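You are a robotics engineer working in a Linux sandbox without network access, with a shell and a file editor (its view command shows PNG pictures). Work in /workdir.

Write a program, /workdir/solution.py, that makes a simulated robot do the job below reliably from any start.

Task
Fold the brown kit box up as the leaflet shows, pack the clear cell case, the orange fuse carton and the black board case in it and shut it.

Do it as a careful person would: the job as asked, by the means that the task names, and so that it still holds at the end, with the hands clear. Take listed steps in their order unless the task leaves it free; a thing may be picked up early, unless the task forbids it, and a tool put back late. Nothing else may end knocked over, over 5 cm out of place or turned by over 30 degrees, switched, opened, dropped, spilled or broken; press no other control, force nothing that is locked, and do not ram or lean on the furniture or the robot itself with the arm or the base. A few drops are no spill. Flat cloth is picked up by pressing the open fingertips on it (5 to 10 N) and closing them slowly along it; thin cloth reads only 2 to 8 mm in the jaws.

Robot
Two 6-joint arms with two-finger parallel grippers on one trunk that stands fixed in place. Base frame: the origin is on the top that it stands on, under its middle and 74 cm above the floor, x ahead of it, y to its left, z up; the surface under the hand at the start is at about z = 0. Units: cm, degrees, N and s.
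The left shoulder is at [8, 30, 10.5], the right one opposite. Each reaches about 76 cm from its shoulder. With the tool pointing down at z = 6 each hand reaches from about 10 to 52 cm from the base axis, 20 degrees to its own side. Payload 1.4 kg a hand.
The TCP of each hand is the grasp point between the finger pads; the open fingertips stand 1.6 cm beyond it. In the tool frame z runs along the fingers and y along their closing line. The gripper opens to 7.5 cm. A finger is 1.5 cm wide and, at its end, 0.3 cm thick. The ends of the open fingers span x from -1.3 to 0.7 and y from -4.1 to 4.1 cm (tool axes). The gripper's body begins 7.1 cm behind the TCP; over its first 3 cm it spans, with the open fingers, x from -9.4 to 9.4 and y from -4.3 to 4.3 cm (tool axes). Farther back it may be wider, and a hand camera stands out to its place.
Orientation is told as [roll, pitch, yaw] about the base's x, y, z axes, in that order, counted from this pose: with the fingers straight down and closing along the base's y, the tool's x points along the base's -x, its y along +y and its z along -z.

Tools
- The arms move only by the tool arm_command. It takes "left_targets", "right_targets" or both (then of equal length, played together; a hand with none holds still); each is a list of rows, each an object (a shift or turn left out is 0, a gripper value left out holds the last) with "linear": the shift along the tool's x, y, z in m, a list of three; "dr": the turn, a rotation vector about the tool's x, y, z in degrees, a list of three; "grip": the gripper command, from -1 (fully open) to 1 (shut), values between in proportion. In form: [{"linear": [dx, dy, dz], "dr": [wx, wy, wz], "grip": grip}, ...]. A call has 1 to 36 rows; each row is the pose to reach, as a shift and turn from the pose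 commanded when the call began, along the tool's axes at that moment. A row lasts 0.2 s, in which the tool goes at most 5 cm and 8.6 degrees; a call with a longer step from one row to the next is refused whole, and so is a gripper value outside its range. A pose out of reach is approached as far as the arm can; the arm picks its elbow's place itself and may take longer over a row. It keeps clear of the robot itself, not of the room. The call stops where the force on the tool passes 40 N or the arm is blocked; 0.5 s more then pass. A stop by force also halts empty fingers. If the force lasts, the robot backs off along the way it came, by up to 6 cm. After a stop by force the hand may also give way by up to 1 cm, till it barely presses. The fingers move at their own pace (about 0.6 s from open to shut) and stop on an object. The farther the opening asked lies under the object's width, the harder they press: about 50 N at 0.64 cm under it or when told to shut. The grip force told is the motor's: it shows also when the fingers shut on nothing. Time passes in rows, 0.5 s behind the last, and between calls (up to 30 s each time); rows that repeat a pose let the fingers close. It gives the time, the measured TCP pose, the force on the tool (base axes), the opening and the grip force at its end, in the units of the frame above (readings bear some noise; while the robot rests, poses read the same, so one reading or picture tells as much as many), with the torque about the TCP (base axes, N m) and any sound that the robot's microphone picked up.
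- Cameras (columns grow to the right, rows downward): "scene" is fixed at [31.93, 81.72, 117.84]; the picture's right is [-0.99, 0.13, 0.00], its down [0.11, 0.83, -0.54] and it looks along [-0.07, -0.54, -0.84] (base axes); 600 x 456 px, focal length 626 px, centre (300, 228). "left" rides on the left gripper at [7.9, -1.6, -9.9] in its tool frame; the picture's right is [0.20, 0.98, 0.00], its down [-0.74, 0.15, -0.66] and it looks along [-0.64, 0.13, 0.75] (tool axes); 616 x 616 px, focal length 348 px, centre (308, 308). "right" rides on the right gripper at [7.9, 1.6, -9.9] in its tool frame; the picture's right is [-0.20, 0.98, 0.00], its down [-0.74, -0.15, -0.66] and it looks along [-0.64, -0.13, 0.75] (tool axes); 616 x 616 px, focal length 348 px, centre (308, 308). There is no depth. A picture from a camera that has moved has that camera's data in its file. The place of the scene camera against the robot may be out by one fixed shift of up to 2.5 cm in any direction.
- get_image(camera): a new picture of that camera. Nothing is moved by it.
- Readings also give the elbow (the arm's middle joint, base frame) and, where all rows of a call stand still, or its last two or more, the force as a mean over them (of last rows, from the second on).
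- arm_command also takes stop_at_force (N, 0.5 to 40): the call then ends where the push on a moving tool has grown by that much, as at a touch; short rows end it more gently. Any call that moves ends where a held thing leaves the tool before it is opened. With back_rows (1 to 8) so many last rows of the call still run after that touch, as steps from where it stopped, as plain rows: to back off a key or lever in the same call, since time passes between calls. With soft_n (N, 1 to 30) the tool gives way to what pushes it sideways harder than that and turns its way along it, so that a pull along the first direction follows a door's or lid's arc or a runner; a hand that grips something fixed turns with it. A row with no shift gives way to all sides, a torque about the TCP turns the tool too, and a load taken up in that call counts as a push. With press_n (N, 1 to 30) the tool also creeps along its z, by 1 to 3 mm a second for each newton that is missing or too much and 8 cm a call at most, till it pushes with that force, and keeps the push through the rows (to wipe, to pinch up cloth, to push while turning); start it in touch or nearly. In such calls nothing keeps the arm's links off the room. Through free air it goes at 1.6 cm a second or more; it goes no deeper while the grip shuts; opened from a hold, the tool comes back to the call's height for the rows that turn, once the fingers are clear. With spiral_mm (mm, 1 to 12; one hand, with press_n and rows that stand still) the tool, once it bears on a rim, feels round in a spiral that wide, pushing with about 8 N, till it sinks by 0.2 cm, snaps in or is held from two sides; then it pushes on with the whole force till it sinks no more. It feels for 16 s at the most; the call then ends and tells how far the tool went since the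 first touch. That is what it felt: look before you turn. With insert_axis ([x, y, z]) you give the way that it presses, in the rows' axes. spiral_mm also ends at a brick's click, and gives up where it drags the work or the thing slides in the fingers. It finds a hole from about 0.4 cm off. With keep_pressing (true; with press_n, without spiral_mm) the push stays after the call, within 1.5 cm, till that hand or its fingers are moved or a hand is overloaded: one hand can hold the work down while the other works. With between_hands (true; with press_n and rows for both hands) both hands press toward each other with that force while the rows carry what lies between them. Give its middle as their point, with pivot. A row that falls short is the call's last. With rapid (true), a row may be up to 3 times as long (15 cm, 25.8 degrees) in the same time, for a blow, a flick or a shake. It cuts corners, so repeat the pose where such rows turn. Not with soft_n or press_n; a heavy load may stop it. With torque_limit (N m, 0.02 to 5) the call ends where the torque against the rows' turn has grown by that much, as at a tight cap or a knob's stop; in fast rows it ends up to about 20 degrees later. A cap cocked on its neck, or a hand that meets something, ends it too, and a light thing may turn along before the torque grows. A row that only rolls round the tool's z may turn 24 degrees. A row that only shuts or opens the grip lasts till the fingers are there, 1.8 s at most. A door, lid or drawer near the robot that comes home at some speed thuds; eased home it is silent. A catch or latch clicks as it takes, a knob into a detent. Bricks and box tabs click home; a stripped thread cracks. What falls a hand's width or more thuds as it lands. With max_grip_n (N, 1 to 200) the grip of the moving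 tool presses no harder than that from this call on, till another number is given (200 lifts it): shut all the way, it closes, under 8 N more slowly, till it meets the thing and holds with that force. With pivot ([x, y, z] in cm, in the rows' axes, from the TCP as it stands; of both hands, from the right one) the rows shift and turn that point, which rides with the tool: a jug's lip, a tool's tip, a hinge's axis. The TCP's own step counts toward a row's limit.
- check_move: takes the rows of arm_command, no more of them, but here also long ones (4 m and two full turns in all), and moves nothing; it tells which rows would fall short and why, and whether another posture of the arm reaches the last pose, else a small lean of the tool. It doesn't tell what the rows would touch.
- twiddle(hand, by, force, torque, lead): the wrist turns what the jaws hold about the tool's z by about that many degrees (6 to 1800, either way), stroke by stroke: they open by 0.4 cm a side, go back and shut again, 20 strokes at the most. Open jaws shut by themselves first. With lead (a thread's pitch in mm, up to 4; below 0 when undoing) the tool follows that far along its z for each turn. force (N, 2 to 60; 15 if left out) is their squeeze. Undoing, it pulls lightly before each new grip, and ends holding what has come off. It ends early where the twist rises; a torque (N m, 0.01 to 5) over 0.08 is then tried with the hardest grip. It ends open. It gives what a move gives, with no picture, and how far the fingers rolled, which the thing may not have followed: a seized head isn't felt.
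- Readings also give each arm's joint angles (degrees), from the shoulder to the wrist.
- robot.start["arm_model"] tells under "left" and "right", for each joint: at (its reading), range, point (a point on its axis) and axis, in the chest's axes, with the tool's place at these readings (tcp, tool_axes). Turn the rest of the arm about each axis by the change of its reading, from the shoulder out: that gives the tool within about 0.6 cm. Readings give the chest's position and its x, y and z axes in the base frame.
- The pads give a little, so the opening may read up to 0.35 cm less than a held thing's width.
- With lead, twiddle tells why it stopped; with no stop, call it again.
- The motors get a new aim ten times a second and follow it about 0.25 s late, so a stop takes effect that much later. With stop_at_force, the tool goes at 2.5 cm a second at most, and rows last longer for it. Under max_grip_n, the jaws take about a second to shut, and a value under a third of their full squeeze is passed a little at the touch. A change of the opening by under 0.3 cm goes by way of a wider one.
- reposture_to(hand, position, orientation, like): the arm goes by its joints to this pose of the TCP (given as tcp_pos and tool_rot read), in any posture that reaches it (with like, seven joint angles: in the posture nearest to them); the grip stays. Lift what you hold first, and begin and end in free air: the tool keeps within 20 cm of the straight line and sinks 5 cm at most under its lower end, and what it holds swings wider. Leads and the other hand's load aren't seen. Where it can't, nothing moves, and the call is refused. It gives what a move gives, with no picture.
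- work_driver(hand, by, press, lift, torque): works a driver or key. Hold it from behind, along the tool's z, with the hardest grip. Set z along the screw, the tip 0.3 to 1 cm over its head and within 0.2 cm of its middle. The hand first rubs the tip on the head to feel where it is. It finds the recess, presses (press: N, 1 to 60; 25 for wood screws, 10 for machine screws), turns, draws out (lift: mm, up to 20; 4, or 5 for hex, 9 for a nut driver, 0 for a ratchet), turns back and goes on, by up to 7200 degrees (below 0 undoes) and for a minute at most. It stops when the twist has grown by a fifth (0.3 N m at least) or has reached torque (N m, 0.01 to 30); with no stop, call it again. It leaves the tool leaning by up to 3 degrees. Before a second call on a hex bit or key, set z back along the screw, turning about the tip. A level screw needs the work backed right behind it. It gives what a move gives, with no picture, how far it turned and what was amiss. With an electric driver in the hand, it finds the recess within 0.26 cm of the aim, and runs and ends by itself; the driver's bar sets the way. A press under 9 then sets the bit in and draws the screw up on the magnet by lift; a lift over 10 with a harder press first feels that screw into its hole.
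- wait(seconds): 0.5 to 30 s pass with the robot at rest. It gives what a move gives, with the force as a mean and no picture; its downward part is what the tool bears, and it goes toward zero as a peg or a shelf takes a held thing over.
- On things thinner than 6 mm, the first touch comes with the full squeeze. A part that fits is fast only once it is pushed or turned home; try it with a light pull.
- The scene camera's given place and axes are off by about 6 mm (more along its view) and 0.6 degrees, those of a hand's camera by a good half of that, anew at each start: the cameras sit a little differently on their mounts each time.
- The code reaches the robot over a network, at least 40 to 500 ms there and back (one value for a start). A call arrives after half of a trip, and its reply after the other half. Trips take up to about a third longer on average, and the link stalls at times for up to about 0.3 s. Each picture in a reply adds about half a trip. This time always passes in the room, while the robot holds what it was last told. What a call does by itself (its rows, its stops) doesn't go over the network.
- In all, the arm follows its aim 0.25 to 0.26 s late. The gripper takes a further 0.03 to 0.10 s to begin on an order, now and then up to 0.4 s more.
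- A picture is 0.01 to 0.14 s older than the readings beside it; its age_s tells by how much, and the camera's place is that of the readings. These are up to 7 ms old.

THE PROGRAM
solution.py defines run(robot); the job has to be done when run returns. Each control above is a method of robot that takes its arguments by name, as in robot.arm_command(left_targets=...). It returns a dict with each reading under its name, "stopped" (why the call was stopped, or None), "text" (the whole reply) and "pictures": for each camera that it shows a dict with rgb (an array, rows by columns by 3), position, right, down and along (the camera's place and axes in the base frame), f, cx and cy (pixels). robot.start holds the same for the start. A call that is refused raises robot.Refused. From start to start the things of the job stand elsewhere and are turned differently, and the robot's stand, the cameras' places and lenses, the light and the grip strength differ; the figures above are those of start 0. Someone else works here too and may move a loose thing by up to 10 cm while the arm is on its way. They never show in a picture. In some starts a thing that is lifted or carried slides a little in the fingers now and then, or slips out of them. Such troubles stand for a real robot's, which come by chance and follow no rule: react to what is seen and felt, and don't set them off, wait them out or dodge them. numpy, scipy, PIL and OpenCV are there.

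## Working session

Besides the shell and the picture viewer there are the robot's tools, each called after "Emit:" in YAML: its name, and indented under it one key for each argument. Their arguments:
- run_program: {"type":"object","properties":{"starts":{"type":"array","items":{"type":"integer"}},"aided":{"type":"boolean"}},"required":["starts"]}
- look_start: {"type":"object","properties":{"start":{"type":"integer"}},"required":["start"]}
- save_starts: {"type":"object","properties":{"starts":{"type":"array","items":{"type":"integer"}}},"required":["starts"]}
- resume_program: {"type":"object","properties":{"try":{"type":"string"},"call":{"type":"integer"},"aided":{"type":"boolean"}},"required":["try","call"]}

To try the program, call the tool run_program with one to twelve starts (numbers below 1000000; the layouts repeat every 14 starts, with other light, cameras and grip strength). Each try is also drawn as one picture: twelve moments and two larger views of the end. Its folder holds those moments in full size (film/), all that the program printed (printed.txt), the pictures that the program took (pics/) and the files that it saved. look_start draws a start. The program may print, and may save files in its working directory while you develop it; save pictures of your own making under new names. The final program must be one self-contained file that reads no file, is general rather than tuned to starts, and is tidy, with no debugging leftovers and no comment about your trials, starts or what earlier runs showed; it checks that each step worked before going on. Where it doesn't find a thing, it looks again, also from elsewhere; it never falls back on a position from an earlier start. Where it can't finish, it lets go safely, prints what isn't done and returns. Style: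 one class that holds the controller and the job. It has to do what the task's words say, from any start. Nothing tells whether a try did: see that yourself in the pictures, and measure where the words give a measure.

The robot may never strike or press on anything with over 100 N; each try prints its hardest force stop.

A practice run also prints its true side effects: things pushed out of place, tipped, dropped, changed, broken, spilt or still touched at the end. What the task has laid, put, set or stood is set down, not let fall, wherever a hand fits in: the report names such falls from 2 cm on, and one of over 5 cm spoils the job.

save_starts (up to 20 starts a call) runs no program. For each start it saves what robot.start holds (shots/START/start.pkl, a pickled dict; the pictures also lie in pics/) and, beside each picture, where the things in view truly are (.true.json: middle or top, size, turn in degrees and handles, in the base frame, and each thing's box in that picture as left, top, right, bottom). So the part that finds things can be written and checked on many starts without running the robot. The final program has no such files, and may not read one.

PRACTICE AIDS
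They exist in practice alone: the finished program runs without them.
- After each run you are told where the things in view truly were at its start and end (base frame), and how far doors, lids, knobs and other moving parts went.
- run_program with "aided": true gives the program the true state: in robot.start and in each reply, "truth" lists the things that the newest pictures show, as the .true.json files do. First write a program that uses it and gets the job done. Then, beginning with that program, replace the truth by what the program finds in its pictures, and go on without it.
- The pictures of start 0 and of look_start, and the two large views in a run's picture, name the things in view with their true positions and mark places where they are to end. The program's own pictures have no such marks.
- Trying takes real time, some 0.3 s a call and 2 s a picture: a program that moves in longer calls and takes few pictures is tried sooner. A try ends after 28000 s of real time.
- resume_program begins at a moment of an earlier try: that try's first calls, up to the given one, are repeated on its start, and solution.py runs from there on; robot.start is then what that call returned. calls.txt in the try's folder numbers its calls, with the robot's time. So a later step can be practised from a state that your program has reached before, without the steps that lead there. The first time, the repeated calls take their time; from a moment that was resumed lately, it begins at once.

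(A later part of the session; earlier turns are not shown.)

```bash
cd /workdir; cat src/05_box.py
```

```text
# ---------------------------------------------------------------- the box
CARD = .3
Panel = namedtuple('Panel', 'parent hinge outward outline')


def both_halves(half):
    return half + [(x, -y) for x, y in half[::-1]]


def cut_panels():
    """The blank as it lies flat: each panel with its parent, a point of its crease, the way it runs on, its outline."""
    panels = {'floor': (None, (0, 0), X, both_halves([(6.4, 9.15), (-6.4, 9.15)])),
              'front': ('floor', (-6.4, 0), -X, both_halves([(-6.4, 9.15), (-10.33, 9.15)])),
              'rim': ('front', (-10.33, 0), -X, both_halves([(-10.33, 8.87), (-11.02, 8.86)])),
              'inner': ('rim', (-11.02, 0), -X, both_halves([(-11.02, 8.86), (-14.57, 8.59), (-14.58, 6.9), (-14.87, 6.7),
                                                             (-14.87, 3.5), (-14.58, 3.3)])),
              'back': ('floor', (6.4, 0), X, both_halves([(10.3, 8.95), (6.4, 8.95)])),
              'lid': ('back', (10.3, 0), X, both_halves([(22.13, 8.7), (10.3, 8.7)])),
              'flap': ('lid', (22.13, 0), X, both_halves([(25.15, 7.04), (22.13, 8.17)]))}
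    for name, s in SIDE.items():
        def flip(points):
            return [(x, y * s) for x, y in points[::s]]
        side = name + ' side'
        panels[side] = ('floor', (0, 9.15 * s), Y * s, flip([(6.05, 9.15), (6.05, 13.03), (-6.05, 13.03), (-6.05, 9.15)]))
        panels[name + ' front ear'] = (side, (-6.05, 11 * s), -X, flip(
            [(-6.05, 9.45), (-6.05, 12.83), (-8.96, 12.83), (-11, 11.82), (-11, 9.45)]))
        panels[name + ' back ear'] = (side, (6.05, 11 * s), X, flip(
            [(10.8, 9.45), (10.8, 11.81), (8.76, 12.82), (6.05, 12.82), (6.05, 9.45)]))
        panels[name + ' wing'] = ('lid', (17.3, 8.7 * s), Y * s, flip(
            [(21.44, 8.7), (20.27, 11.76), (14.37, 11.76), (12.78, 10.96), (11.44, 9.92), (10.84, 8.7)]))
    return {name: Panel(parent, vec(*hinge, CARD / 2), outward, np.array([(x, y, CARD / 2) for x, y in outline]))
            for name, (parent, hinge, outward, outline) in panels.items()}


PANELS = cut_panels()


def frame_of(pose):
    """Axes and origin of something that lies on the table at (x, y, yaw)."""
    return about(Z, pose[2]), vec(pose[0], pose[1], 0)


def distance(a, b):
    """How far two poses lie apart; four degrees count as a cm."""
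    return np.linalg.norm((a - b)[..., :2], axis=-1) + np.abs(wrap((a - b)[..., 2])) / 4


def panel_frames(pose, folds):
    """For each panel, the turn and shift that take it from the flat blank to its place."""
    frames = {'floor': frame_of(pose)}
    for name, panel in PANELS.items():
        if panel.parent:
            R, t = frames[panel.parent]
            fold = about(np.cross(panel.outward, Z), folds.get(name, 0.))
            frames[name] = R @ fold, t + R @ (panel.hinge - fold @ panel.hinge)
    return frames


def edge_points(outline, step):
    return np.array([a + (b - a) * k for a, b in zip(outline, np.roll(outline, -1, 0))
                     for k in np.arange(0, 1, 1 / np.ceil(np.linalg.norm(b - a) / step))])


def spread(outline, step):
    """Points along a flat outline and over its inside."""
    low, high = outline.min(0), outline.max(0)
    contour = outline[:, :2].astype(np.float32)
    return np.vstack([edge_points(outline, step)] + [
        vec(x, y, low[2]) for x in np.arange(low[0] + step, high[0], step)
        for y in np.arange(low[1] + step, high[1], step) if cv2.pointPolygonTest(contour, (x, y), True) > step / 3])


PANEL_POINTS = {name: spread(panel.outline, 1.8) for name, panel in PANELS.items()}
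PANEL_EDGES = {name: edge_points(panel.outline, .7) for name, panel in PANELS.items()}


def box_points(pose, folds, points=PANEL_POINTS):
    return np.vstack([points[name] @ R.T + t for name, (R, t) in panel_frames(pose, folds).items()])


def placed(ways, pose):
    """Ways given in the box frame, in the robot's frame."""
    R, t = frame_of(pose)
    return [w._replace(tip=R @ w.tip + t, axes=R @ w.axes, force=R @ w.force) for w in ways]


def all_placed(rows, pose):
    """The same for stacked ways."""
    R, t = frame_of(pose)
    return rows._replace(tip=rows.tip @ R.T + t, axes=R @ rows.axes, force=rows.force @ R.T)


def stacked(ways):
    """The fields of a list of ways as arrays."""
    return Way(*(np.array(field, float) for field in zip(*ways)))


def chosen(rows, index):
    """Some rows of arrays that belong together."""
    return type(rows)(*(field[index] for field in rows))


def between(start, ways, step, turn=6., newtons=3.):
    """The ways with as many points between them as keep each row within a step, a turn and a change of force."""
    rows = []
    for end in ways:
        rotation = spin_of(inverse(start.axes) @ end.axes)
        count = max(np.linalg.norm(end.tip - start.tip) / step, np.linalg.norm(rotation) / turn,
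                    np.linalg.norm(end.force - start.force) / newtons, abs(end.width - start.width) / 1.5)
        count = max(1, int(np.ceil(count - 1e-6)))
        for k in np.arange(1, count + 1) / count:
            rows.append(Way(start.tip + (end.tip - start.tip) * k, start.axes @ spin(rotation * k),
                            start.width + (end.width - start.width) * k,
                            start.force + (end.force - start.force) * k, end.finger))
        start = end
    return rows


def pad(point, push, finger, tilt=4., width=OPEN, force=np.zeros(3), lean=0.):
    """The pose that has the end of one finger's inner face at a point, facing the way of the push."""
    across = push * cos(tilt) + Z * sin(tilt)
    axes = about(across, lean) @ tool_axes(push * sin(tilt) - Z * cos(tilt), -finger * across)
    return Way(point + across * width / 2, axes, width, force, finger)


def leaning(azimuth, lean, roll):
    """Axes of a tool whose wrist stands off toward an azimuth, rolled about its fingers."""
    return about(Z, azimuth) @ about(Y, lean) @ about(Z, roll) @ DOWN


def arc(hinge, push, angle, radius):
    """A point of a panel that has been raised by an angle from lying flat against the push."""
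    return hinge + (Z * sin(angle) - push * cos(angle)) * radius


def normal(push, angle):
    """The way in which such a panel moves on."""
    return push * sin(angle) + Z * cos(angle)


def prise_ways(hinge, push, length, squeeze, finger):
    """Raises a flat panel a little, by the friction of a finger that is pushed hard against its edge."""
    def at(angle, beyond=0., height=-.15, force=0 * Z):
        return pad(arc(hinge, push, angle, length + beyond) + height * Z, push, finger, 7, 4.5, force)

    def lifting(a, newtons):
        return at(a, 0, -.12, newtons * normal(push, a) - arc(0, push, a, squeeze))

    return {'down': [at(0, 1.4, 3), at(0, 1.1, .5), at(0, .9, force=-6 * Z)],
            'bite': [at(0, force=squeeze * push - 6 * Z)],
            'lift': [at(0, force=squeeze * push)] + [lifting(*row) for row in (
                (5, 2.7), (10, 4.2), (15, 5.7), (20, 5.7), (25, 5.7), (25, 7), (26, 8.3), (27, 9.6), (28, 11))],
            'let go': [at(25), at(25, 1.4)]}


def crease_ways(hinge, push, length, angle, finger):
    """Sweeps a panel that stands a little off the table over to an angle, and follows it back to its rest."""
    def at(a, force=0 * Z, clear=0.):
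        point = arc(hinge, push, a, length - 1) - .15 * normal(push, a)
        if a < 88:
            point = arc(hinge, push, a, length) - Z - .15 * push
        return pad(np.maximum(point - clear * push, vec(-99, -99, .15)), push, finger, 10, 4.5, force)

    sweep = [at(45, 9 * push + Z)]
    sweep += [at(a, 4.5 * normal(push, a) + 1.5 * push) for a in np.arange(60, angle - 10, 15)]
    sweep += [at(angle, 8 * normal(push, angle))] * 3
    back = [at(a, clear=.4) for a in (*np.arange(angle - 20, 85, -20), 70)]
    return {'sweep': sweep, 'back': back + [back[-1]._replace(tip=back[-1].tip + 5 * Z)]}


def finger_end(depth):
    """Corners of the shut fingers' last cm, from the tip, in the tool's axes."""
    return np.array([(x, s * (.25 + .17 * d), -d) for d in (0, depth) for x in (.7, -.4 - .9 * d) for s in (1, -1)])


def finger_room(rows, points):
    """Least gap between the wedges of the fingers, at each of some ways (stacked), and some points."""
    x, y, z = np.moveaxis((points - rows.tip[:, None]) @ rows.axes, -1, 0)
    y = np.abs(y) - rows.width[:, None] / 2
    return np.max([x - .7, .74 * (.9 * z - .4 - x), z, -z - 7, y - .25 + .17 * z, -y], 0).min(1, initial=9)


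def ear_ways(side, end, lean, leaning_to, heel):
    """Leads an ear round its upright crease with the shut fingertips, then sets the side upright again.

    Directions are told as the ear's angle at which its outer face looks that way; heel is a first and a last one.
    Gives None unless the very tips touch the ear at first: a touch higher up would push the side over instead.
    """
    def outside(a):
        return side * Y * cos(a) + end * X * sin(a)

    def axes_at(a):
        return about(np.cross(Z, outside(leaning_to)), lean) @ tool_axes(-Z, np.cross(Z, outside(np.interp(a, (0, 150), heel))))

    def reach(a, depth):
        return (-finger_end(depth) @ axes_at(a).T @ outside(a)).max()

    def at(a, clear=0., newtons=0., above=0.):
        height = np.interp(a, (0, 70), (.9, 2.2))
        tip = vec(6.05 * end, 9.45 * side, height + above) + 3.4 * outside(a + 90)
        return Way(tip + (.15 + clear + reach(a, 3.3 - height)) * outside(a), axes_at(a), 0., -newtons * outside(a))

    def beside(clear, height, newtons=0.):
        return Way(vec(4 * end, (9.3 + reach(0, 1) + clear) * side, height), axes_at(0), 0., -newtons * side * Y)

    if any((-finger_end(1)[4:] @ axes_at(a).T @ outside(a)).max() > reach(a, 0) - .06 for a in (-10, 10, 30)):
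        return None
    return {'down': [at(-40, 1, above=4), at(-40, 1)],
            'sweep': [at(a, newtons=1.2) for a in (-25, -5, 15, 35, 55, 75, 95, 115, 135, 148)],
            'back': [at(a, .3) for a in (125, 100, 75)] + [at(75, .3, above=3)],
            'square': [beside(1.3, 5.2), beside(1.3, 2.8), beside(-.15, 2.8, 1.5), beside(1, 2.8), beside(1, 5.2)]}


def side_grip(side, x, closing, lean):
    """The jaws round a standing side."""
    return Way(vec(x, 9.4 * side, 1.3), about(Y, lean) @ tool_axes(-Z, closing * Y), 3.5)


def tipped(end, angle):
    """Turn and shift that tip the box over the crease of its front (-1) or back (1) wall."""
    R, hinge = about(Y, end * angle), vec(6.4 * end, 0, .15)
    return R, hinge - R @ hinge


def chain_ways(hinge, push, reach, finger, angles):
    """Raises a row of panels whose end is a little off the table through some angles."""
    def at(a):
        overlap, tilt = np.interp(a, (14, 32, 50, 70), (1.6, 2, 2.2, 2.1)), np.interp(a, (50, 70, 90), (20, 12, 0))
        tip = arc(hinge, push, a, reach) - overlap * Z if a < 70 else arc(hinge, push, a, reach - overlap)
        return pad(tip - .15 * push, push, finger, tilt, 4.5, 26 / reach * unit(push + normal(push, a)))

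    return {'under': [pad(arc(hinge, push, 0, reach + 1) + h * Z, push, finger, 20, 4.5) for h in (3.5, .15)],
            'raise': [at(a) for a in angles]}


def roll_ways(y, finger):
    """Starts the rim's first crease, rolls the inner wall over the ears and pushes its foot home."""
    upright, foot = pad(0, X, finger, 0).axes, vec(-6.4, y, .15)

    def pinching(front, newtons=0., width=0.):
        return Way(arc(foot, X, front, 3.93) + .25 * Z, upright, width, -newtons * normal(X, front))

    def pressing(x, z, force=0 * Z, tilt=0., width=4.):
        return pad(vec(x, y, z), -X, -finger, tilt, width, force)

    def clinching(tilt, newtons):
        return pressing(-5.5, 1.15, -newtons * Z, tilt, 1.1 + .03 * tilt)._replace(width=0.)

    def rolling(front, rim, inner, newtons, slant=0., tilt=0.):
        angle = front + rim + inner
        x, _, z = arc(foot, X, front, 3.93) + arc(0, X, front + rim, .69) + arc(0, X, angle, 2.9) - .15 * normal(X, angle)
        return pressing(x - .25 * (angle < 180), z, newtons * normal(X, angle + slant), tilt)

    return {'pinch': [pinching(90, width=2.)] + [pinching(90)] * 2,
            'bend': [pinching(a, n) for a, n in ((70, 0), (50, 3), (28, 6), (8, 6))],
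            'leave': [pinching(45), pinching(45, width=4.), pressing(-7, 8.3)],
            'behind': [pressing(-14, 8.3), pressing(-14, 4.2)],
            'roll': [rolling(20, 42, 0, 0), rolling(38, 44, 0, 1), rolling(55, 46, 0, 2), rolling(72, 48, 0, 3),
                     rolling(86, 52, 3, 3.5), rolling(90, 64, 8, 5)],
            'tuck': [rolling(90, 74, 16, 7.5, 10), rolling(90, 78, 35, 8.5, 10, 3), rolling(90, 80, 55, 8, 0, 6),
                     rolling(90, 84, 75, 8, -10, 7)],
            'inside': [pressing(-4.3, 6.5), pressing(-4.3, 1.6)],
            'near': [pressing(-4.6, 1.2, -7 * X, 4, 2.4)] * 2,
            'clinch': [clinching(0, 0)] * 4,
            'latch': [clinching(tilt, 8) for tilt in (0, 7, 12, 17, 22)],
            'off': [pressing(-5, 1.2, tilt=8, width=3.)] * 2 + [pressing(-4.8, 6)]}


def slanted(push, lean, roll, sway=0.):
    """Axes of a tool whose wrist trails a push by lean and stands to one side of it by sway."""
    return about(push, sway) @ leaning(np.degrees(np.arctan2(-push[1], -push[0])), lean, roll)


def touching(point, push, axes, depth, force):
    """The shut fingers, at some depth from their tip, against a point."""
    along = axes[:, 2]
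    facing = unit(push - along * (push @ along))
    return Way(point + depth * along - facing * (finger_end(depth)[4:] @ axes.T @ facing).max(), axes, 0., force)


def pushing(end, push, angle, axes, overlap, force=0 * Z):
    """The shut fingers against the outer face of a raised panel, reaching over its end by overlap."""
    outside = -normal(push, angle)
    depth = overlap if axes[:, 2] @ outside > -.1 else 0.
    return touching(end + .15 * outside - (overlap - depth) * arc(0, push, angle, 1), push, axes, depth, force)


def ramp_ways(hinge, push, raised, angle, newtons, roll, sway):
    """Sets the fingers as a ramp under a wing or flap of the raised lid, and sweeps it over once the lid is flat."""
    def at(a, force=0 * Z, shift=0 * Z):
        axes = slanted(push, np.interp(a, (40, 110), (34 if roll else 28, 18)), roll, sway)
        way = pushing(arc(hinge, push, a, 3.04), push, a, axes, np.interp(a, (45, 85, 130), (1.7, 1.3, .8)), force)
        sunk = max(.3 - (way.tip + finger_end(1) @ axes.T)[:, 2].min(), 0) * (a < 90)
        return way._replace(tip=way.tip + shift + sunk * Z)

    R, t = tipped(1, -raised)
    edge = R @ arc(hinge, push, 0, 3.04) + t - .15 * Z
    low, high = np.split(at(38).tip + finger_end(1) @ at(38).axes.T, 2)
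    beside_edge = low + (high - low) * ((edge - low)[:, 2:] / (high - low)[:, 2:]).clip(0, 9)
    short = np.clip(((beside_edge - edge) @ push).max() + .1, 0, 1)
    return {'under': [at(38, shift=-2.8 * push + 5.5 * Z), at(38, shift=-2.8 * push), at(38, shift=-short * push)],
            'meet': [at(38, 2 * push)],
            'sweep': [at(a, newtons * normal(push, max(a, 78))) for a in (*range(45, angle - 8, 15), angle, angle, angle)],
            'back': [at(a, shift=-.4 * push) for a in (*range(angle - 20, 85, -20), 75)] + [at(75, shift=5 * Z - push)]}


def lid_end(y, angle):
    """A point of the flap's crease; the lid turns first about the back wall's foot and then about its top."""
    return arc(vec(6.4, y, .15), -X, min(angle, 90), 3.9) + arc(0, -X, angle, 11.83)


def back_ways(y, roll, sway):
    """Raises the back wall by the lid's end."""
    def at(a, newtons=0., shift=0 * Z):
        way = pushing(lid_end(y, a), -X, a, slanted(-X, np.interp(a, (20, 90), (20, 12)), roll, sway), 1.8, newtons * normal(-X, a))
        return way._replace(tip=way.tip + shift)

    return {'under': [at(10, shift=1.8 * X + 7 * Z), at(10, shift=1.8 * X)],
            'raise': [at(10, 1)] + [at(a, 2) for a in (22, 35, 50, 65, 80, 92, 100)],
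            'back': [at(a, shift=.5 * X) for a in (90, 75, 60, 45)] + [at(42, shift=2 * X + 5 * Z)]}


def shut_ways(y, finger, sway, start, angle):
    """Draws the lid over from an angle with one finger, folds the flap under with the other and presses the lid home."""
    def at(a, lean, forward=0., down=0., shift=0 * Z, width=6.8):
        point = lid_end(y, a) - np.interp(a, (50, 130), (1.8, 2.2)) * arc(0, -X, max(a, 90 + lean), 1) - .2 * normal(-X, a)
        return pad(point + shift, -X, finger, -lean, width, -forward * X - down * Z, sway)

    draw = [(47, start), (62, start + 3, 1, -.5), (75, start + 8, 1.5), (90, start + 10, 2, 1),
            (104, start + 10, 2, 2.5), (116, start + 10, 1.5, 3), (131, start / 2 + 6, .5, 3.5)]
    draw = [row for row in draw if row[0] > angle - 8]
    above = np.interp(angle, (47, 90), (5, 3))
    return {'behind': [at(angle - 5, draw[0][1], shift=2 * X + above * Z), at(angle - 5, draw[0][1], shift=1.5 * X)],
            'draw': [at(*row) for row in draw],
            'swing': [at(143, 4, 0, 4), at(150, -8, 0, 3.5)],
            'cradle': [at(150, -12, 0, 3, width=3.7), at(150, 4, -1, 3, width=3.6)],
            'fold': [at(151, 13, -5, 3.5, width=3.2), at(154, 18, -5, 3.5, width=2.8)],
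            'tuck': [at(a, lean, -5, 3.5, width=2.8) for a, lean in ((160, 20), (165, 22), (170, 24))],
            'press': [at(171, 20, 0, 4, width=3.6), at(172, 5, 0, 4, width=4.4), at(176, -6, 0, 6, width=4.4),
                      at(181, -10, 0, 8, width=4.4)]}


def stoppers(y):
    """Ways (stacked) in which the shut fingertips can stand against the back wall."""
    return stacked([touching(vec(6.55, y, 2.2), -X, leaning(azimuth, lean, roll), 0., -5 * X)
                    for azimuth, lean in ((0, 18), (0, 30), (40, 22), (-40, 22), (40, 35), (-40, 35), (60, 38), (-60, 38))
                    for roll in range(0, 360, 30)])


def holds(points, newtons, pull=0 * Z, height=CARD):
    """Ways (stacked) in which the shut fingertips can press on some points of the card."""
    axes = leaning(*np.array(list(product(range(0, 360, 30), (12, 25, 38), range(0, 360, 45)))).T)
    tips = np.repeat([(point[0], point[1], height) for point in points], len(axes), 0)
    return Way(tips, np.tile(axes, (len(points), 1, 1)), 0 * tips[:, 0], 0 * tips + pull - newtons * Z, 0 * tips[:, 0])


def lid_press(hold, angle):
    """The way of a hold on the lid while that is raised by an angle."""
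    R, t = tipped(1, -angle)
    return hold._replace(tip=R @ hold.tip + t, force=0 * Z)


def eased(way, shift=0 * Z):
    """A way without its force, shifted."""
    return way._replace(tip=way.tip + shift, force=0 * way.force)


# Ways to hold the box (stacked), the standing card to keep clear of, and the stages that the hold lasts for.
Hold = namedtuple('Hold', 'ways card stages', defaults=(None,))
# A way to do a step: the working hand, its ways stage by stage, and the other hand's holds.
Option = namedtuple('Option', 'hand stages holds')
# An option with the room that it leaves and with one way for each hold.
Plan = namedtuple('Plan', 'room hand stages holds')
NO_PLAN = Plan(-1., None, None, None)


# Poses of the box near which both arms have room for a step, when the table is free on the robot's left.
STATIONS = {'left side': [(21, 19, 135)], 'right side': [(18, 14, 150)],
            'right back ear': [(22, 16, 135)], 'right front ear': [(17, 12, 140)],
            'left front ear': [(19, 16, 135), (29, 26, 100)], 'left back ear': [(24, 20, 150), (29, 26, 60)],
            'front crease': [(20, 5, 75)], 'front': [(20, 5, 75)], 'back crease': [(20, 5, 75), (17, 12, 30)],
            'left wing': [(17, 12, 30)], 'right wing': [(23, 30, -50), (23, 22, -110)], 'flap': [(22, 16, -105)],
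            'back': [(24, 12, -105)], 'pack': [(19, 11, -60), (19, 4, 15)], 'shut': [(19, 11, -60), (19, 4, 15)]}
BENCH, BENCH_RADIUS = vec(23, 15, 0), 30.                 # the room that the box needs on its way between them
OVERHANG = 6.                                             # how far flat card may stand out over the table's edge


def outcomes(step):
    """The folds that a step should leave, and then others that it may leave."""
    side, kind, raised = step.split()[0], step.split()[-1], 16
    creases, *angles = {
        'side': ((step, side + ' front ear', side + ' back ear'), (89, -25, -25), (68, 0, 0), (35, 0, 0), (4, 0, 0)),
        'ear': ((step, side + ' side'), (90, 89), (50, 89), (15, 89), (-25, 89)),
        'crease': ((side,), (raised if side == 'back' else 12,), (8,), (2,)),
        'front': (('front', 'rim', 'inner'), (89, 84, 96), (60, 50, 50), (55, 45, 0), (50, 0, 0), (20, 45, 0), (10, 0, 0)),
        'wing': ((step, 'back'), (97, raised), (72, raised), (45, raised), (10, raised)),
        'flap': ((step, 'back'), (68, raised), (95, raised), (40, raised), (10, raised)),
        'back': (('back',), (47,), (30,), (raised,)),
        'shut': (('back', 'lid', 'flap'), (88, 92, 88), (88, 70, 75), (70, 55, 75), (51, 51, 75), (47, 0, 70))}[kind]
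    return [dict(zip(creases, folds)) for folds in angles]


class Trouble(Exception):
    """A step cannot be done."""


# ---------------------------------------------------------------- the things to pack
HIDDEN, OTHER_SORT, TABLE, BROWN, PAPER, GREEN, ORANGE, YELLOW = range(8)
# Length, width and height; its Y in the box; the size of what isn't clear; the sort of its pixels and how well they fill it.
Item = namedtuple('Item', 'size slot seen sort share')
ITEMS = {'clear cell case': Item(vec(7.4, 4.4, 2.3), 5., vec(6.7, 3.6, 2.1), GREEN, .8),
         'orange fuse carton': Item(vec(7.2, 3.2, 2.8), 0., vec(7.2, 3.2, 2.8), ORANGE, .85),
         'black board case': Item(vec(7.7, 4.5, 2.2), -5., vec(7.7, 4.5, 2.2), YELLOW, .55)}


def item_points(name, pose):
    """Points on the top of a thing that lies at (x, y, yaw)."""
    R, t = frame_of(pose)
    return np.array([(x, y, 1) for x in (-.5, -.17, .17, .5) for y in (-.5, 0, .5)]) * ITEMS[name].size @ R.T + t


def item_grips(name):
    """Ways (stacked) of having the jaws round a thing, and how unwelcome each is."""
    size = ITEMS[name].size
    grips = stacked([Way(vec(x, 0, max(.9, size[2] - 1.6)), about(Y, lean) @ tool_axes(-Z, closing * Y), size[1] + 1)
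                     for x in (0, -2.2, 2.2) for closing in (1, -1) for lean in range(-36, 37, 12)])
    return grips, 6 * (1 + grips.axes[:, 2, 2]) + .3 * np.abs(grips.tip[:, 0])


def glide(corners, pivot, step=1.5, turn=5.):
    """Poses (x, y, yaw) along straight legs, turning about a point that lies on the thing's X axis."""
    corners = np.array([(*(vec(x, y, 0) + pivot * heading(yaw))[:2], yaw) for x, y, yaw in corners])
    poses = np.vstack([corners[:1]] + [
        np.linspace(a, b, 2 + int(max(np.linalg.norm((b - a)[:2]) / step, abs(b - a)[2] / turn)))[1:]
        for a, b in zip(corners, corners[1:])])
    return poses - pivot * np.c_[cos(poses[:, 2]), sin(poses[:, 2]), 0 * poses[:, 2]]


def round_the_base(hand, start, end, least):
    """Three poses between two others, on an arc that keeps so far off an arm's base."""
    base, k = vec(6, 30 * SIDE[hand], 0), vec(.25, .5, .75)
    x, y, yaw = (np.array([start, end]) - base).T
    radius, azimuth, yaw = (a + (b - a) * k for a, b in (np.hypot(x, y), np.arctan2(y, x), yaw))
    radius = np.maximum(radius, least)
    return base + np.c_[radius * np.cos(azimuth), radius * np.sin(azimuth), yaw]


def riding(way, poses):
    """A way that is fixed to a thing, at each of the thing's poses."""
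    R, ones = about(Z, poses[:, 2]), np.ones(len(poses))
    return Way(R @ way.tip + poses * vec(1, 1, 0), R @ way.axes, way.width * ones, R @ way.force, way.finger * ones)


def dragging(ways, toward):
    """Ways that press something on the table, with the force added that its friction takes on the way somewhere."""
    toward = toward * vec(1, 1, 0)
    return [way._replace(force=way.force - .45 * way.force[2] * toward / max(np.linalg.norm(toward), 2)) for way in ways]


def pose_held(hand, grip):
    """The pose of a thing, from the pose of the hand and of its grip on the thing."""
    R = hand.axes @ grip.axes.T
    yaw = np.degrees(np.arctan2(R[1, 0] - R[0, 1], R[0, 0] + R[1, 1]))
    return vec(*(hand.tip - about(Z, yaw) @ grip.tip)[:2], yaw)
```

```bash
cd /workdir; cat src/10_motion.py
```

```text
class BoxPacker:
    """Moves the two arms, looks through the cameras and does the job."""

    def __init__(self, robot):
        self.robot, self.readings, self.clicks = robot, robot.start, 0
        self.random = np.random.default_rng(0)
        self.state, self.doubt = USUAL.copy(), np.diag(UNSURE ** 2)
        self.errors = {camera: self.state[SLOTS[camera]] for camera in (*HANDS, 'scene')}
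        self.sent = {hand: self.read_angles(hand) for hand in HANDS}       # the joint aims that the robot has
        self.wanted = dict(self.sent)                                      # the joint angles that they are to bring
        self.aim = {hand: self.here(hand) for hand in HANDS}               # the same as ways
        self.trailing = {hand: np.zeros(6) for hand in HANDS}
        self.unsettled = set(HANDS)
        self.tints, self.last_views, self.views = {}, {}, []
        self.table = np.full(GROUND.shape[:2], 9.)                         # cm inside the table's edge
        self.blocks, self.items, self.aside, self.packed = [], {}, [], []
        self.begun = False                                                 # whether the present step has touched the card
        self.mirror = 1                                                    # -1 where the table is free on the right

    @property
    def pose(self):
        return box_in(self.state)[0]

    @pose.setter
    def pose(self, pose):
        self.state[SLOTS['pose']] = pose

    @property
    def folds(self):
        return box_in(self.state)[1]

    def expect(self, folds, spread_=6.):
        """Takes some creases to stand at about these angles."""
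        slots = fold_slots(folds)
        self.state[slots] = list(folds.values())
        self.doubt[slots] = self.doubt[:, slots] = 0
        self.doubt = loosened(self.doubt, slots, spread_)

    def loosen(self, spread_):
        """Takes the box to have been moved a little."""
        raised = fold_slots(name for name, angle in self.folds.items() if abs(angle) > 5)
        self.doubt = loosened(loosened(self.doubt, SLOTS['pose'], spread_), raised, 1.5)

    # ------------------------------------------------------------ where the hands are
    def read_angles(self, hand):
        """The joint angles, taken from the finer readings of the TCP."""
        axes = Rotation.from_euler('xyz', self.readings[hand + '_tool_rot'], degrees=True).as_matrix() @ DOWN
        return joint_angles(hand, vec(*self.readings[hand + '_tcp_pos']), axes)[0]

    def tool(self, hand, q, errors=None):
        """True place of the TCP and true tool axes at joint readings q."""
        e = self.errors[hand] if errors is None else errors
        p, R = links(hand, q + e[:6] + e[6:12] * weight_torques(hand, q))
        stand, foot = spin(e[12:15]), vec(6, 30 * SIDE[hand], 6.4)
        return (p[..., 5, :] - foot) @ stand.T + foot + e[15:18], stand @ R[..., 5, :, :] @ spin(e[18:21])

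    def angles(self, hand, tip, axes):
        """Joint readings at which the fingertips truly have this pose, and how far that is within reach."""
        e = self.errors[hand]
        stand, foot = spin(e[12:15]), vec(6, 30 * SIDE[hand], 6.4)
        q, reach = joint_angles(hand, (tip - axes @ TIP - foot - e[15:18]) @ stand + foot,
                                stand.T @ axes @ spin(-e[18:21]))
        return q - e[:6] - e[6:12] * weight_torques(hand, q - e[:6]), reach

    def way_at(self, hand, q, width):
        tcp, axes = self.tool(hand, q)
        return Way(tcp + axes @ TIP, axes, width)

    def here(self, hand):
        return self.way_at(hand, self.read_angles(hand), min(self.readings[hand + '_gripper_width'], OPEN))

    def strain(self, hand, q, rows):
        """Degrees by which the soft joints must be led past q to exert the rows' forces."""
        p, R = links(hand, q)
        contact = TIP + (rows.finger * rows.width / 2)[..., None] * Y
        point = p[..., 5, :] + apply(R[..., 5, :, :], contact)
        return np.degrees(joint_torques(hand, p, R, point, rows.force) / STIFFNESS)

    # ------------------------------------------------------------ room to move
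    def room(self, hand, q, width, points=None):
        """Least gap of an arm to the table, the trunk, its own base, the fixed things and some points."""
        middle, radius = balls(hand, q, width), BALLS[:, 4]
        body, own = self.body_room(hand, middle), slice(WRIST, -4)
        gap = np.minimum(body, (middle[..., own, 2] - radius[own]).min(-1))
        for normals, offsets in self.blocks:
            gap = np.minimum(gap, ((middle[..., 4:, :] @ normals.T - offsets).max(-1) - radius[4:]).min(-1))
        if points is not None and len(points):
            gap = np.minimum(gap, gaps(middle[..., WRIST:, :], radius[WRIST:], points, np.zeros(len(points))))
        return gap

    @staticmethod
    def body_room(hand, middle):
        radius, height = BALLS[:, 4], middle[..., 2]
        trunk = np.hypot(middle[..., 0] - .3 + .33 * np.clip(height - 10, 0, 50), middle[..., 1]) - radius
        base = np.minimum(gaps(middle[..., WRIST + 1:, :], radius[WRIST + 1:], middle[..., :5, :], radius[:5]),
                          gaps(middle[..., WRIST + 1:, :], radius[WRIST + 1:], FEET, np.full(len(FEET), 4.3)))
        shoulder = np.linalg.norm(middle - vec(6, -30 * SIDE[hand], 9.5), axis=-1) - BULK - 6.5
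        return np.minimum(np.minimum(trunk - np.interp(height, (4.5, 12.5), (6, 2.5)), shoulder).min(-1), base - .5)

    def rate(self, hand, rows, points=None):
        """How much room (cm) the rows leave, and the arm's balls at them, both as it stands and as it is led."""
        q, reach = self.angles(hand, rows.tip, rows.axes)
        led = q + self.strain(hand, q, rows)
        true = q + self.errors[hand][:6]
        margin = np.minimum(within_limits(led), within_limits(q)) / 3
        stiff = (np.minimum(q[..., 2], led[..., 2]) - 25) / 3
        led_balls = balls(hand, led, rows.width)
        ahead = np.linalg.norm(links(hand, led)[0][..., 5, :] - links(hand, q)[0][..., 5, :], axis=-1)
        room = np.min([margin, stiff, reach * 5, 14 - ahead, self.room(hand, true, rows.width, points),
                       self.body_room(hand, led_balls)], 0)
        return room, np.stack([balls(hand, true, rows.width), led_balls])

    def arms_apart(self, hand, q, width):
        other = OTHER[hand]
        others = balls(other, np.array([self.wanted[other], self.sent[other]]), self.aim[other].width).reshape(-1, 3)
        return gaps(balls(hand, q, width), BULK, others, np.tile(BULK, 2)) - .5

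    def free_room(self, hand, q, width, points):
        """The room that an arm has in free air, also from the other arm."""
        true = q + self.errors[hand][:6]
        return np.min([self.room(hand, true, width, points), balls(hand, true, width)[:, -2:, 2].min(1) - 2,
                       self.arms_apart(hand, q, width)], 0)

    def obstacles(self, but=None):
        """Points on the standing parts of the box and on the things to pack."""
        points = [item_points(name, pose) for name, pose in self.items.items() if name != but]
        if but != 'box':
            points.append(box_points(self.pose, self.folds))
        points = np.vstack([np.zeros((0, 3))] + points)
        return points[points[:, 2] > .8]

    # ------------------------------------------------------------ moving
    def call(self, control, **arguments):
        try:
            self.readings = control(**arguments)
        except self.robot.Refused as refusal:
            raise Trouble(f'a move was refused ({refusal})') from refusal
        self.clicks += self.readings['text'].count('click')

    def pause(self, seconds):
        self.call(self.robot.wait, seconds=seconds)

    def rows_for(self, hand, path):
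        """A path of joint angles and openings, with as many points between as the robot's rows need."""
        path = np.vstack([np.r_[self.sent[hand], path[0, 6]], path])
        path[1:, :6] = np.clip(path[1:, :6], LIMITS[0] + .7, LIMITS[1] - .7)
        p, R = links(hand, path[:, :6])
        steps = np.linalg.norm(np.diff(p[:, 5], axis=0), axis=1) / 4.2
        turns = np.linalg.norm(spin_of(inverse(R[:-1, 5]) @ R[1:, 5]), axis=1) / 7.5
        counts = np.ceil(np.maximum(np.maximum(steps, turns), .1)).astype(int)
        at = np.concatenate([k + np.arange(1, n + 1) / n for k, n in enumerate(counts)])
        return np.array([np.interp(at, np.arange(len(path)), column) for column in path.T]).T

    def targets_for(self, hand, rows):
        p0, R0 = (field[5] for field in links(hand, self.sent[hand]))
        p, R = (field[:, 5] for field in links(hand, rows[:, :6]))
        return [{'linear': shift.tolist(), 'dr': turn.tolist(), 'grip': float(np.clip(1 - 2 * width / OPEN, -1, 1))}
                for shift, turn, width in zip((p - p0) @ R0 / 100, spin_of(R0.T @ R), rows[:, 6])]

    def send(self, paths, **options):
        """Plays paths of joint angles and openings for one or both hands."""
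        while paths:
            paths = {hand: self.rows_for(hand, path) for hand, path in paths.items()}
            count = min(max(map(len, paths.values())), 22)
            rows = {hand: path[np.minimum(np.arange(count), len(path) - 1)] for hand, path in paths.items()}
            self.call(self.robot.arm_command, **{hand + '_targets': self.targets_for(hand, rows[hand]) for hand in rows}, **options)
            stop, short = self.readings['stopped'], re.findall(SHORT_ROW, self.readings['text'])
            if stop:
                holding = {hand: np.r_[self.sent[hand], self.aim[hand].width][None] for hand in HANDS}
                self.sent = {hand: self.read_angles(hand) for hand in HANDS}
                self.unsettled.update(HANDS)
                if 'left the tool' not in stop:
                    self.give_up(HANDS, stop)
                done = int(re.search(r'row (\d+)', stop)[1]) - 1
                paths = {**holding, **{hand: path[min(done, len(path) - 1):] for hand, path in paths.items()}}
            elif short:
                self.fall_short(rows, short)
            else:
                self.sent.update({hand: rows[hand][-1, :6] for hand in rows})
                paths = {hand: path[count:] for hand, path in paths.items() if count < len(path)}

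    def fall_short(self, rows, reports):
        """Works out where the aims have got to in a call that ended at a pose out of reach."""
        last, missing = int(reports[0][1]), {hand: float(cm) for hand, _, cm in reports}
        for hand in rows:
            before, after = np.vstack([self.sent[hand], rows[hand][:, :6]])[last - 1:last + 1]
            length = np.linalg.norm(links(hand, after)[0][5] - links(hand, before)[0][5])
            self.sent[hand] = after + (before - after) * min(missing.get(hand, 0.) / (length + 1e-6), 1)
        self.unsettled.update(rows)
        self.give_up(rows, 'a pose was out of reach')

    def give_up(self, hands, reason):
        for hand in hands:
            self.wanted[hand], self.aim[hand] = self.read_angles(hand), self.here(hand)
        raise Trouble(reason)

    def lead(self, hand, q):
        """The joint aims that bring the joints to q against their friction."""
        aims = []
        for row in q:
            self.trailing[hand] = np.clip(self.trailing[hand] + (row - self.wanted[hand]) / .15, -1, 1)
            self.wanted[hand] = row
            aims.append(row + self.trailing[hand] * FRICTION)
        return np.array(aims)

    def move(self, ways, step=2., **options):
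        """Takes the fingertips of one or both hands along ways in the robot's frame."""
        paths = {}
        for hand, list_ in ways.items():
            rows = between(self.aim[hand], list_, step)
            self.aim[hand], rows = rows[-1], stacked(rows)
            q = self.angles(hand, rows.tip, rows.axes)[0]
            paths[hand] = np.c_[self.lead(hand, q) + self.strain(hand, q, rows), rows.width]
        self.send(paths, **options)

    def work(self, ways, step=2., **options):
        """The same for ways in the box frame."""
        self.move({hand: placed(list_, self.pose) for hand, list_ in ways.items()}, step, **options)

    def lag(self, hand, push):
        """How many cm the fingertips trail their aim along a push, and how many cm they give to each newton of it."""
        aim, q = self.aim[hand]._replace(force=push), self.wanted[hand]
        give = links(hand, q + self.strain(hand, q, stacked([aim]))[0])[0][5] - links(hand, q)[0][5]
        return (aim.tip - self.here(hand).tip) @ push, give @ push * 1.1

    def follow(self, hand, ways, most, step=1., slack=SLACK, patience=1):
        """Pushes something along ways in the box frame, with as much more or less force as keeps the fingers on them."""
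        extra = 0.
        for way in between(self.aim[hand], placed(ways, self.pose), step, newtons=30):
            newtons = np.linalg.norm(way.force)
            push = way.force / max(newtons, 1e-6)
            for _ in range(patience):
                extra = np.clip(extra, -newtons, most - newtons)
                self.move({hand: [way._replace(force=push * (newtons + extra))]}, .5)
                if not newtons:
                    break
                behind, give = self.lag(hand, push)
                extra += .8 * (behind + slack) / give
                if behind + slack < .35:
                    break

    def rise(self, hand, height):
        """Eases off and takes the fingertips straight up, as far as the other arm allows."""
        ways = [eased(self.aim[hand], up * Z) for up in np.linspace(0, max(height - self.aim[hand].tip[2], 0), 4)]
        gap = self.arms_apart(hand, self.angles(hand, *stacked(ways)[:2])[0], ways[0].width)
        self.move({hand: ways[:np.argmin(np.r_[gap > min(gap[0] - .2, -.3), False])]})

    def route(self, hand, goal, width):
        """Joint angles that lead to the goal through free air, or None."""
        points, start = self.obstacles(), self.wanted[hand]

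        def line(a, b):
            return np.linspace(a, b, int(np.abs((b - a) * SWING).max() / 2.5) + 2)[1:]

        def free_part(q):
            near = np.min([ends[k] - .3 + np.abs((q - end) * SWING).max(1) / 15 for k, end in enumerate((start, goal))], 0)
            return np.argmin(np.r_[self.free_room(hand, q, width, points) > np.minimum(1.5, near), False])

        def grow(tree, toward):
            nearest = min(tree, key=lambda branch: np.abs((branch[-1] - toward) * SWING).sum())
            q = line(nearest[-1], toward)
            count = free_part(q)
            count = count if count == len(q) else count - 2
            if count > 0:
                tree.append(nearest + [q[count - 1]])
            return count == len(q)

        if within_limits(goal) < 0:
            return None
        ends, trees = self.free_room(hand, np.array([start, goal]), width, points), ([[start]], [[goal]])
        met = grow(trees[0], goal)
        for attempt in range(1500):
            if met:
                break
            first, second = trees[attempt % 2], trees[1 - attempt % 2]
            toward = first[self.random.integers(len(first))][-1] + self.random.normal(size=6) * 12 / SWING - vec(0, 8, 0, 0, 0, 0)
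            grow(first, np.clip(toward, LIMITS[0] + vec(5, 35, 25, 5, 20, 3), LIMITS[1] - vec(5, 5, 15, 3, 20, 3)))
            met = grow(second, first[-1][-1])
        if not met:
            return None
        corners, path = trees[0][-1] + trees[1][-1][::-1], [start]
        while len(corners) > 1:
            reach = next((k for k in range(len(corners) - 1, 1, -1)
                          if free_part(line(corners[0], corners[k])) == len(line(corners[0], corners[k]))), 1)
            path.extend(line(corners[0], corners[reach]))
            corners = corners[reach:]
        return np.array(path[1:])

    def travel(self, hand, way):
        """Takes a hand to a pose in the robot's frame by any free route."""
        goal = self.angles(hand, way.tip, way.axes)[0]
        q = self.route(hand, goal, max(way.width, self.aim[hand].width))
        if q is None:
            raise Trouble(f'the {hand} arm has no free way')
        self.aim[hand], q = eased(way), q[::-2][::-1]
        self.send({hand: np.c_[self.lead(hand, q), np.full(len(q), way.width)]})

    def settle(self, hand):
        """Gives the arm its place anew in so many words, for all other moves only count from the last."""
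        q = self.wanted[hand] + np.where(self.wanted[hand] > LIMITS.mean(0), -2, 2)
        p, R = links(hand, q)
        angles = Rotation.from_matrix(R[5] @ DOWN).as_euler('xyz', degrees=True)
        self.call(self.robot.reposture_to, hand=hand, position=p[5].tolist(), orientation=angles.tolist(),
                  like=np.insert(q, 2, 0).tolist())
        self.sent[hand] = self.wanted[hand] = q
        self.aim[hand] = self.way_at(hand, q, self.aim[hand].width)
        self.unsettled.discard(hand)

    def park(self, hand, needed=None):
        """Folds an arm up over its base, turned away from the places that are needed."""
        def room(q):
            return min(gaps(balls(hand, q, OPEN)[2:], BULK[2:], needed, np.full(len(needed), 5.)), self.room(hand, q, OPEN), 3)

        q = PARKED if needed is None else max((PARKED + vec(turn, 0, 0, 0, 0, 0) for turn in (0, -30, 30, -60, -90)), key=room)
        if np.abs(self.wanted[hand] - q).max() > 5:
            self.travel(hand, self.way_at(hand, q, self.aim[hand].width))
        if hand in self.unsettled:
            self.settle(hand)

    def make_way(self, hand, rows):
        """Parks the other arm where it leaves a hand room for some ways (stacked)."""
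        self.park(OTHER[hand], self.rate(hand, rows)[1][0, :, 5:].reshape(-1, 3))

    def park_both(self):
        with suppress(Trouble):
            self.park(HANDS[0])
        for hand in HANDS[::-1]:
            self.park(hand)

    def let_go(self):
        """Has both hands ease off, open where they hold something, and lift clear."""
        for hand in HANDS:
            now, width = eased(self.aim[hand]), self.readings[hand + '_gripper_width']
            if self.readings[hand + '_gripper_force'] > 3 and width > .1:
                now = now._replace(width=min(width + 1.2, OPEN))
            with suppress(Trouble):
                self.move({hand: [now] * 2}, 1.)
        for hand in sorted(HANDS, key=lambda hand: -self.aim[hand].tip[2]):
            with suppress(Trouble):
                self.rise(hand, max(7, min(self.aim[hand].tip[2] + 3, 13)))
```

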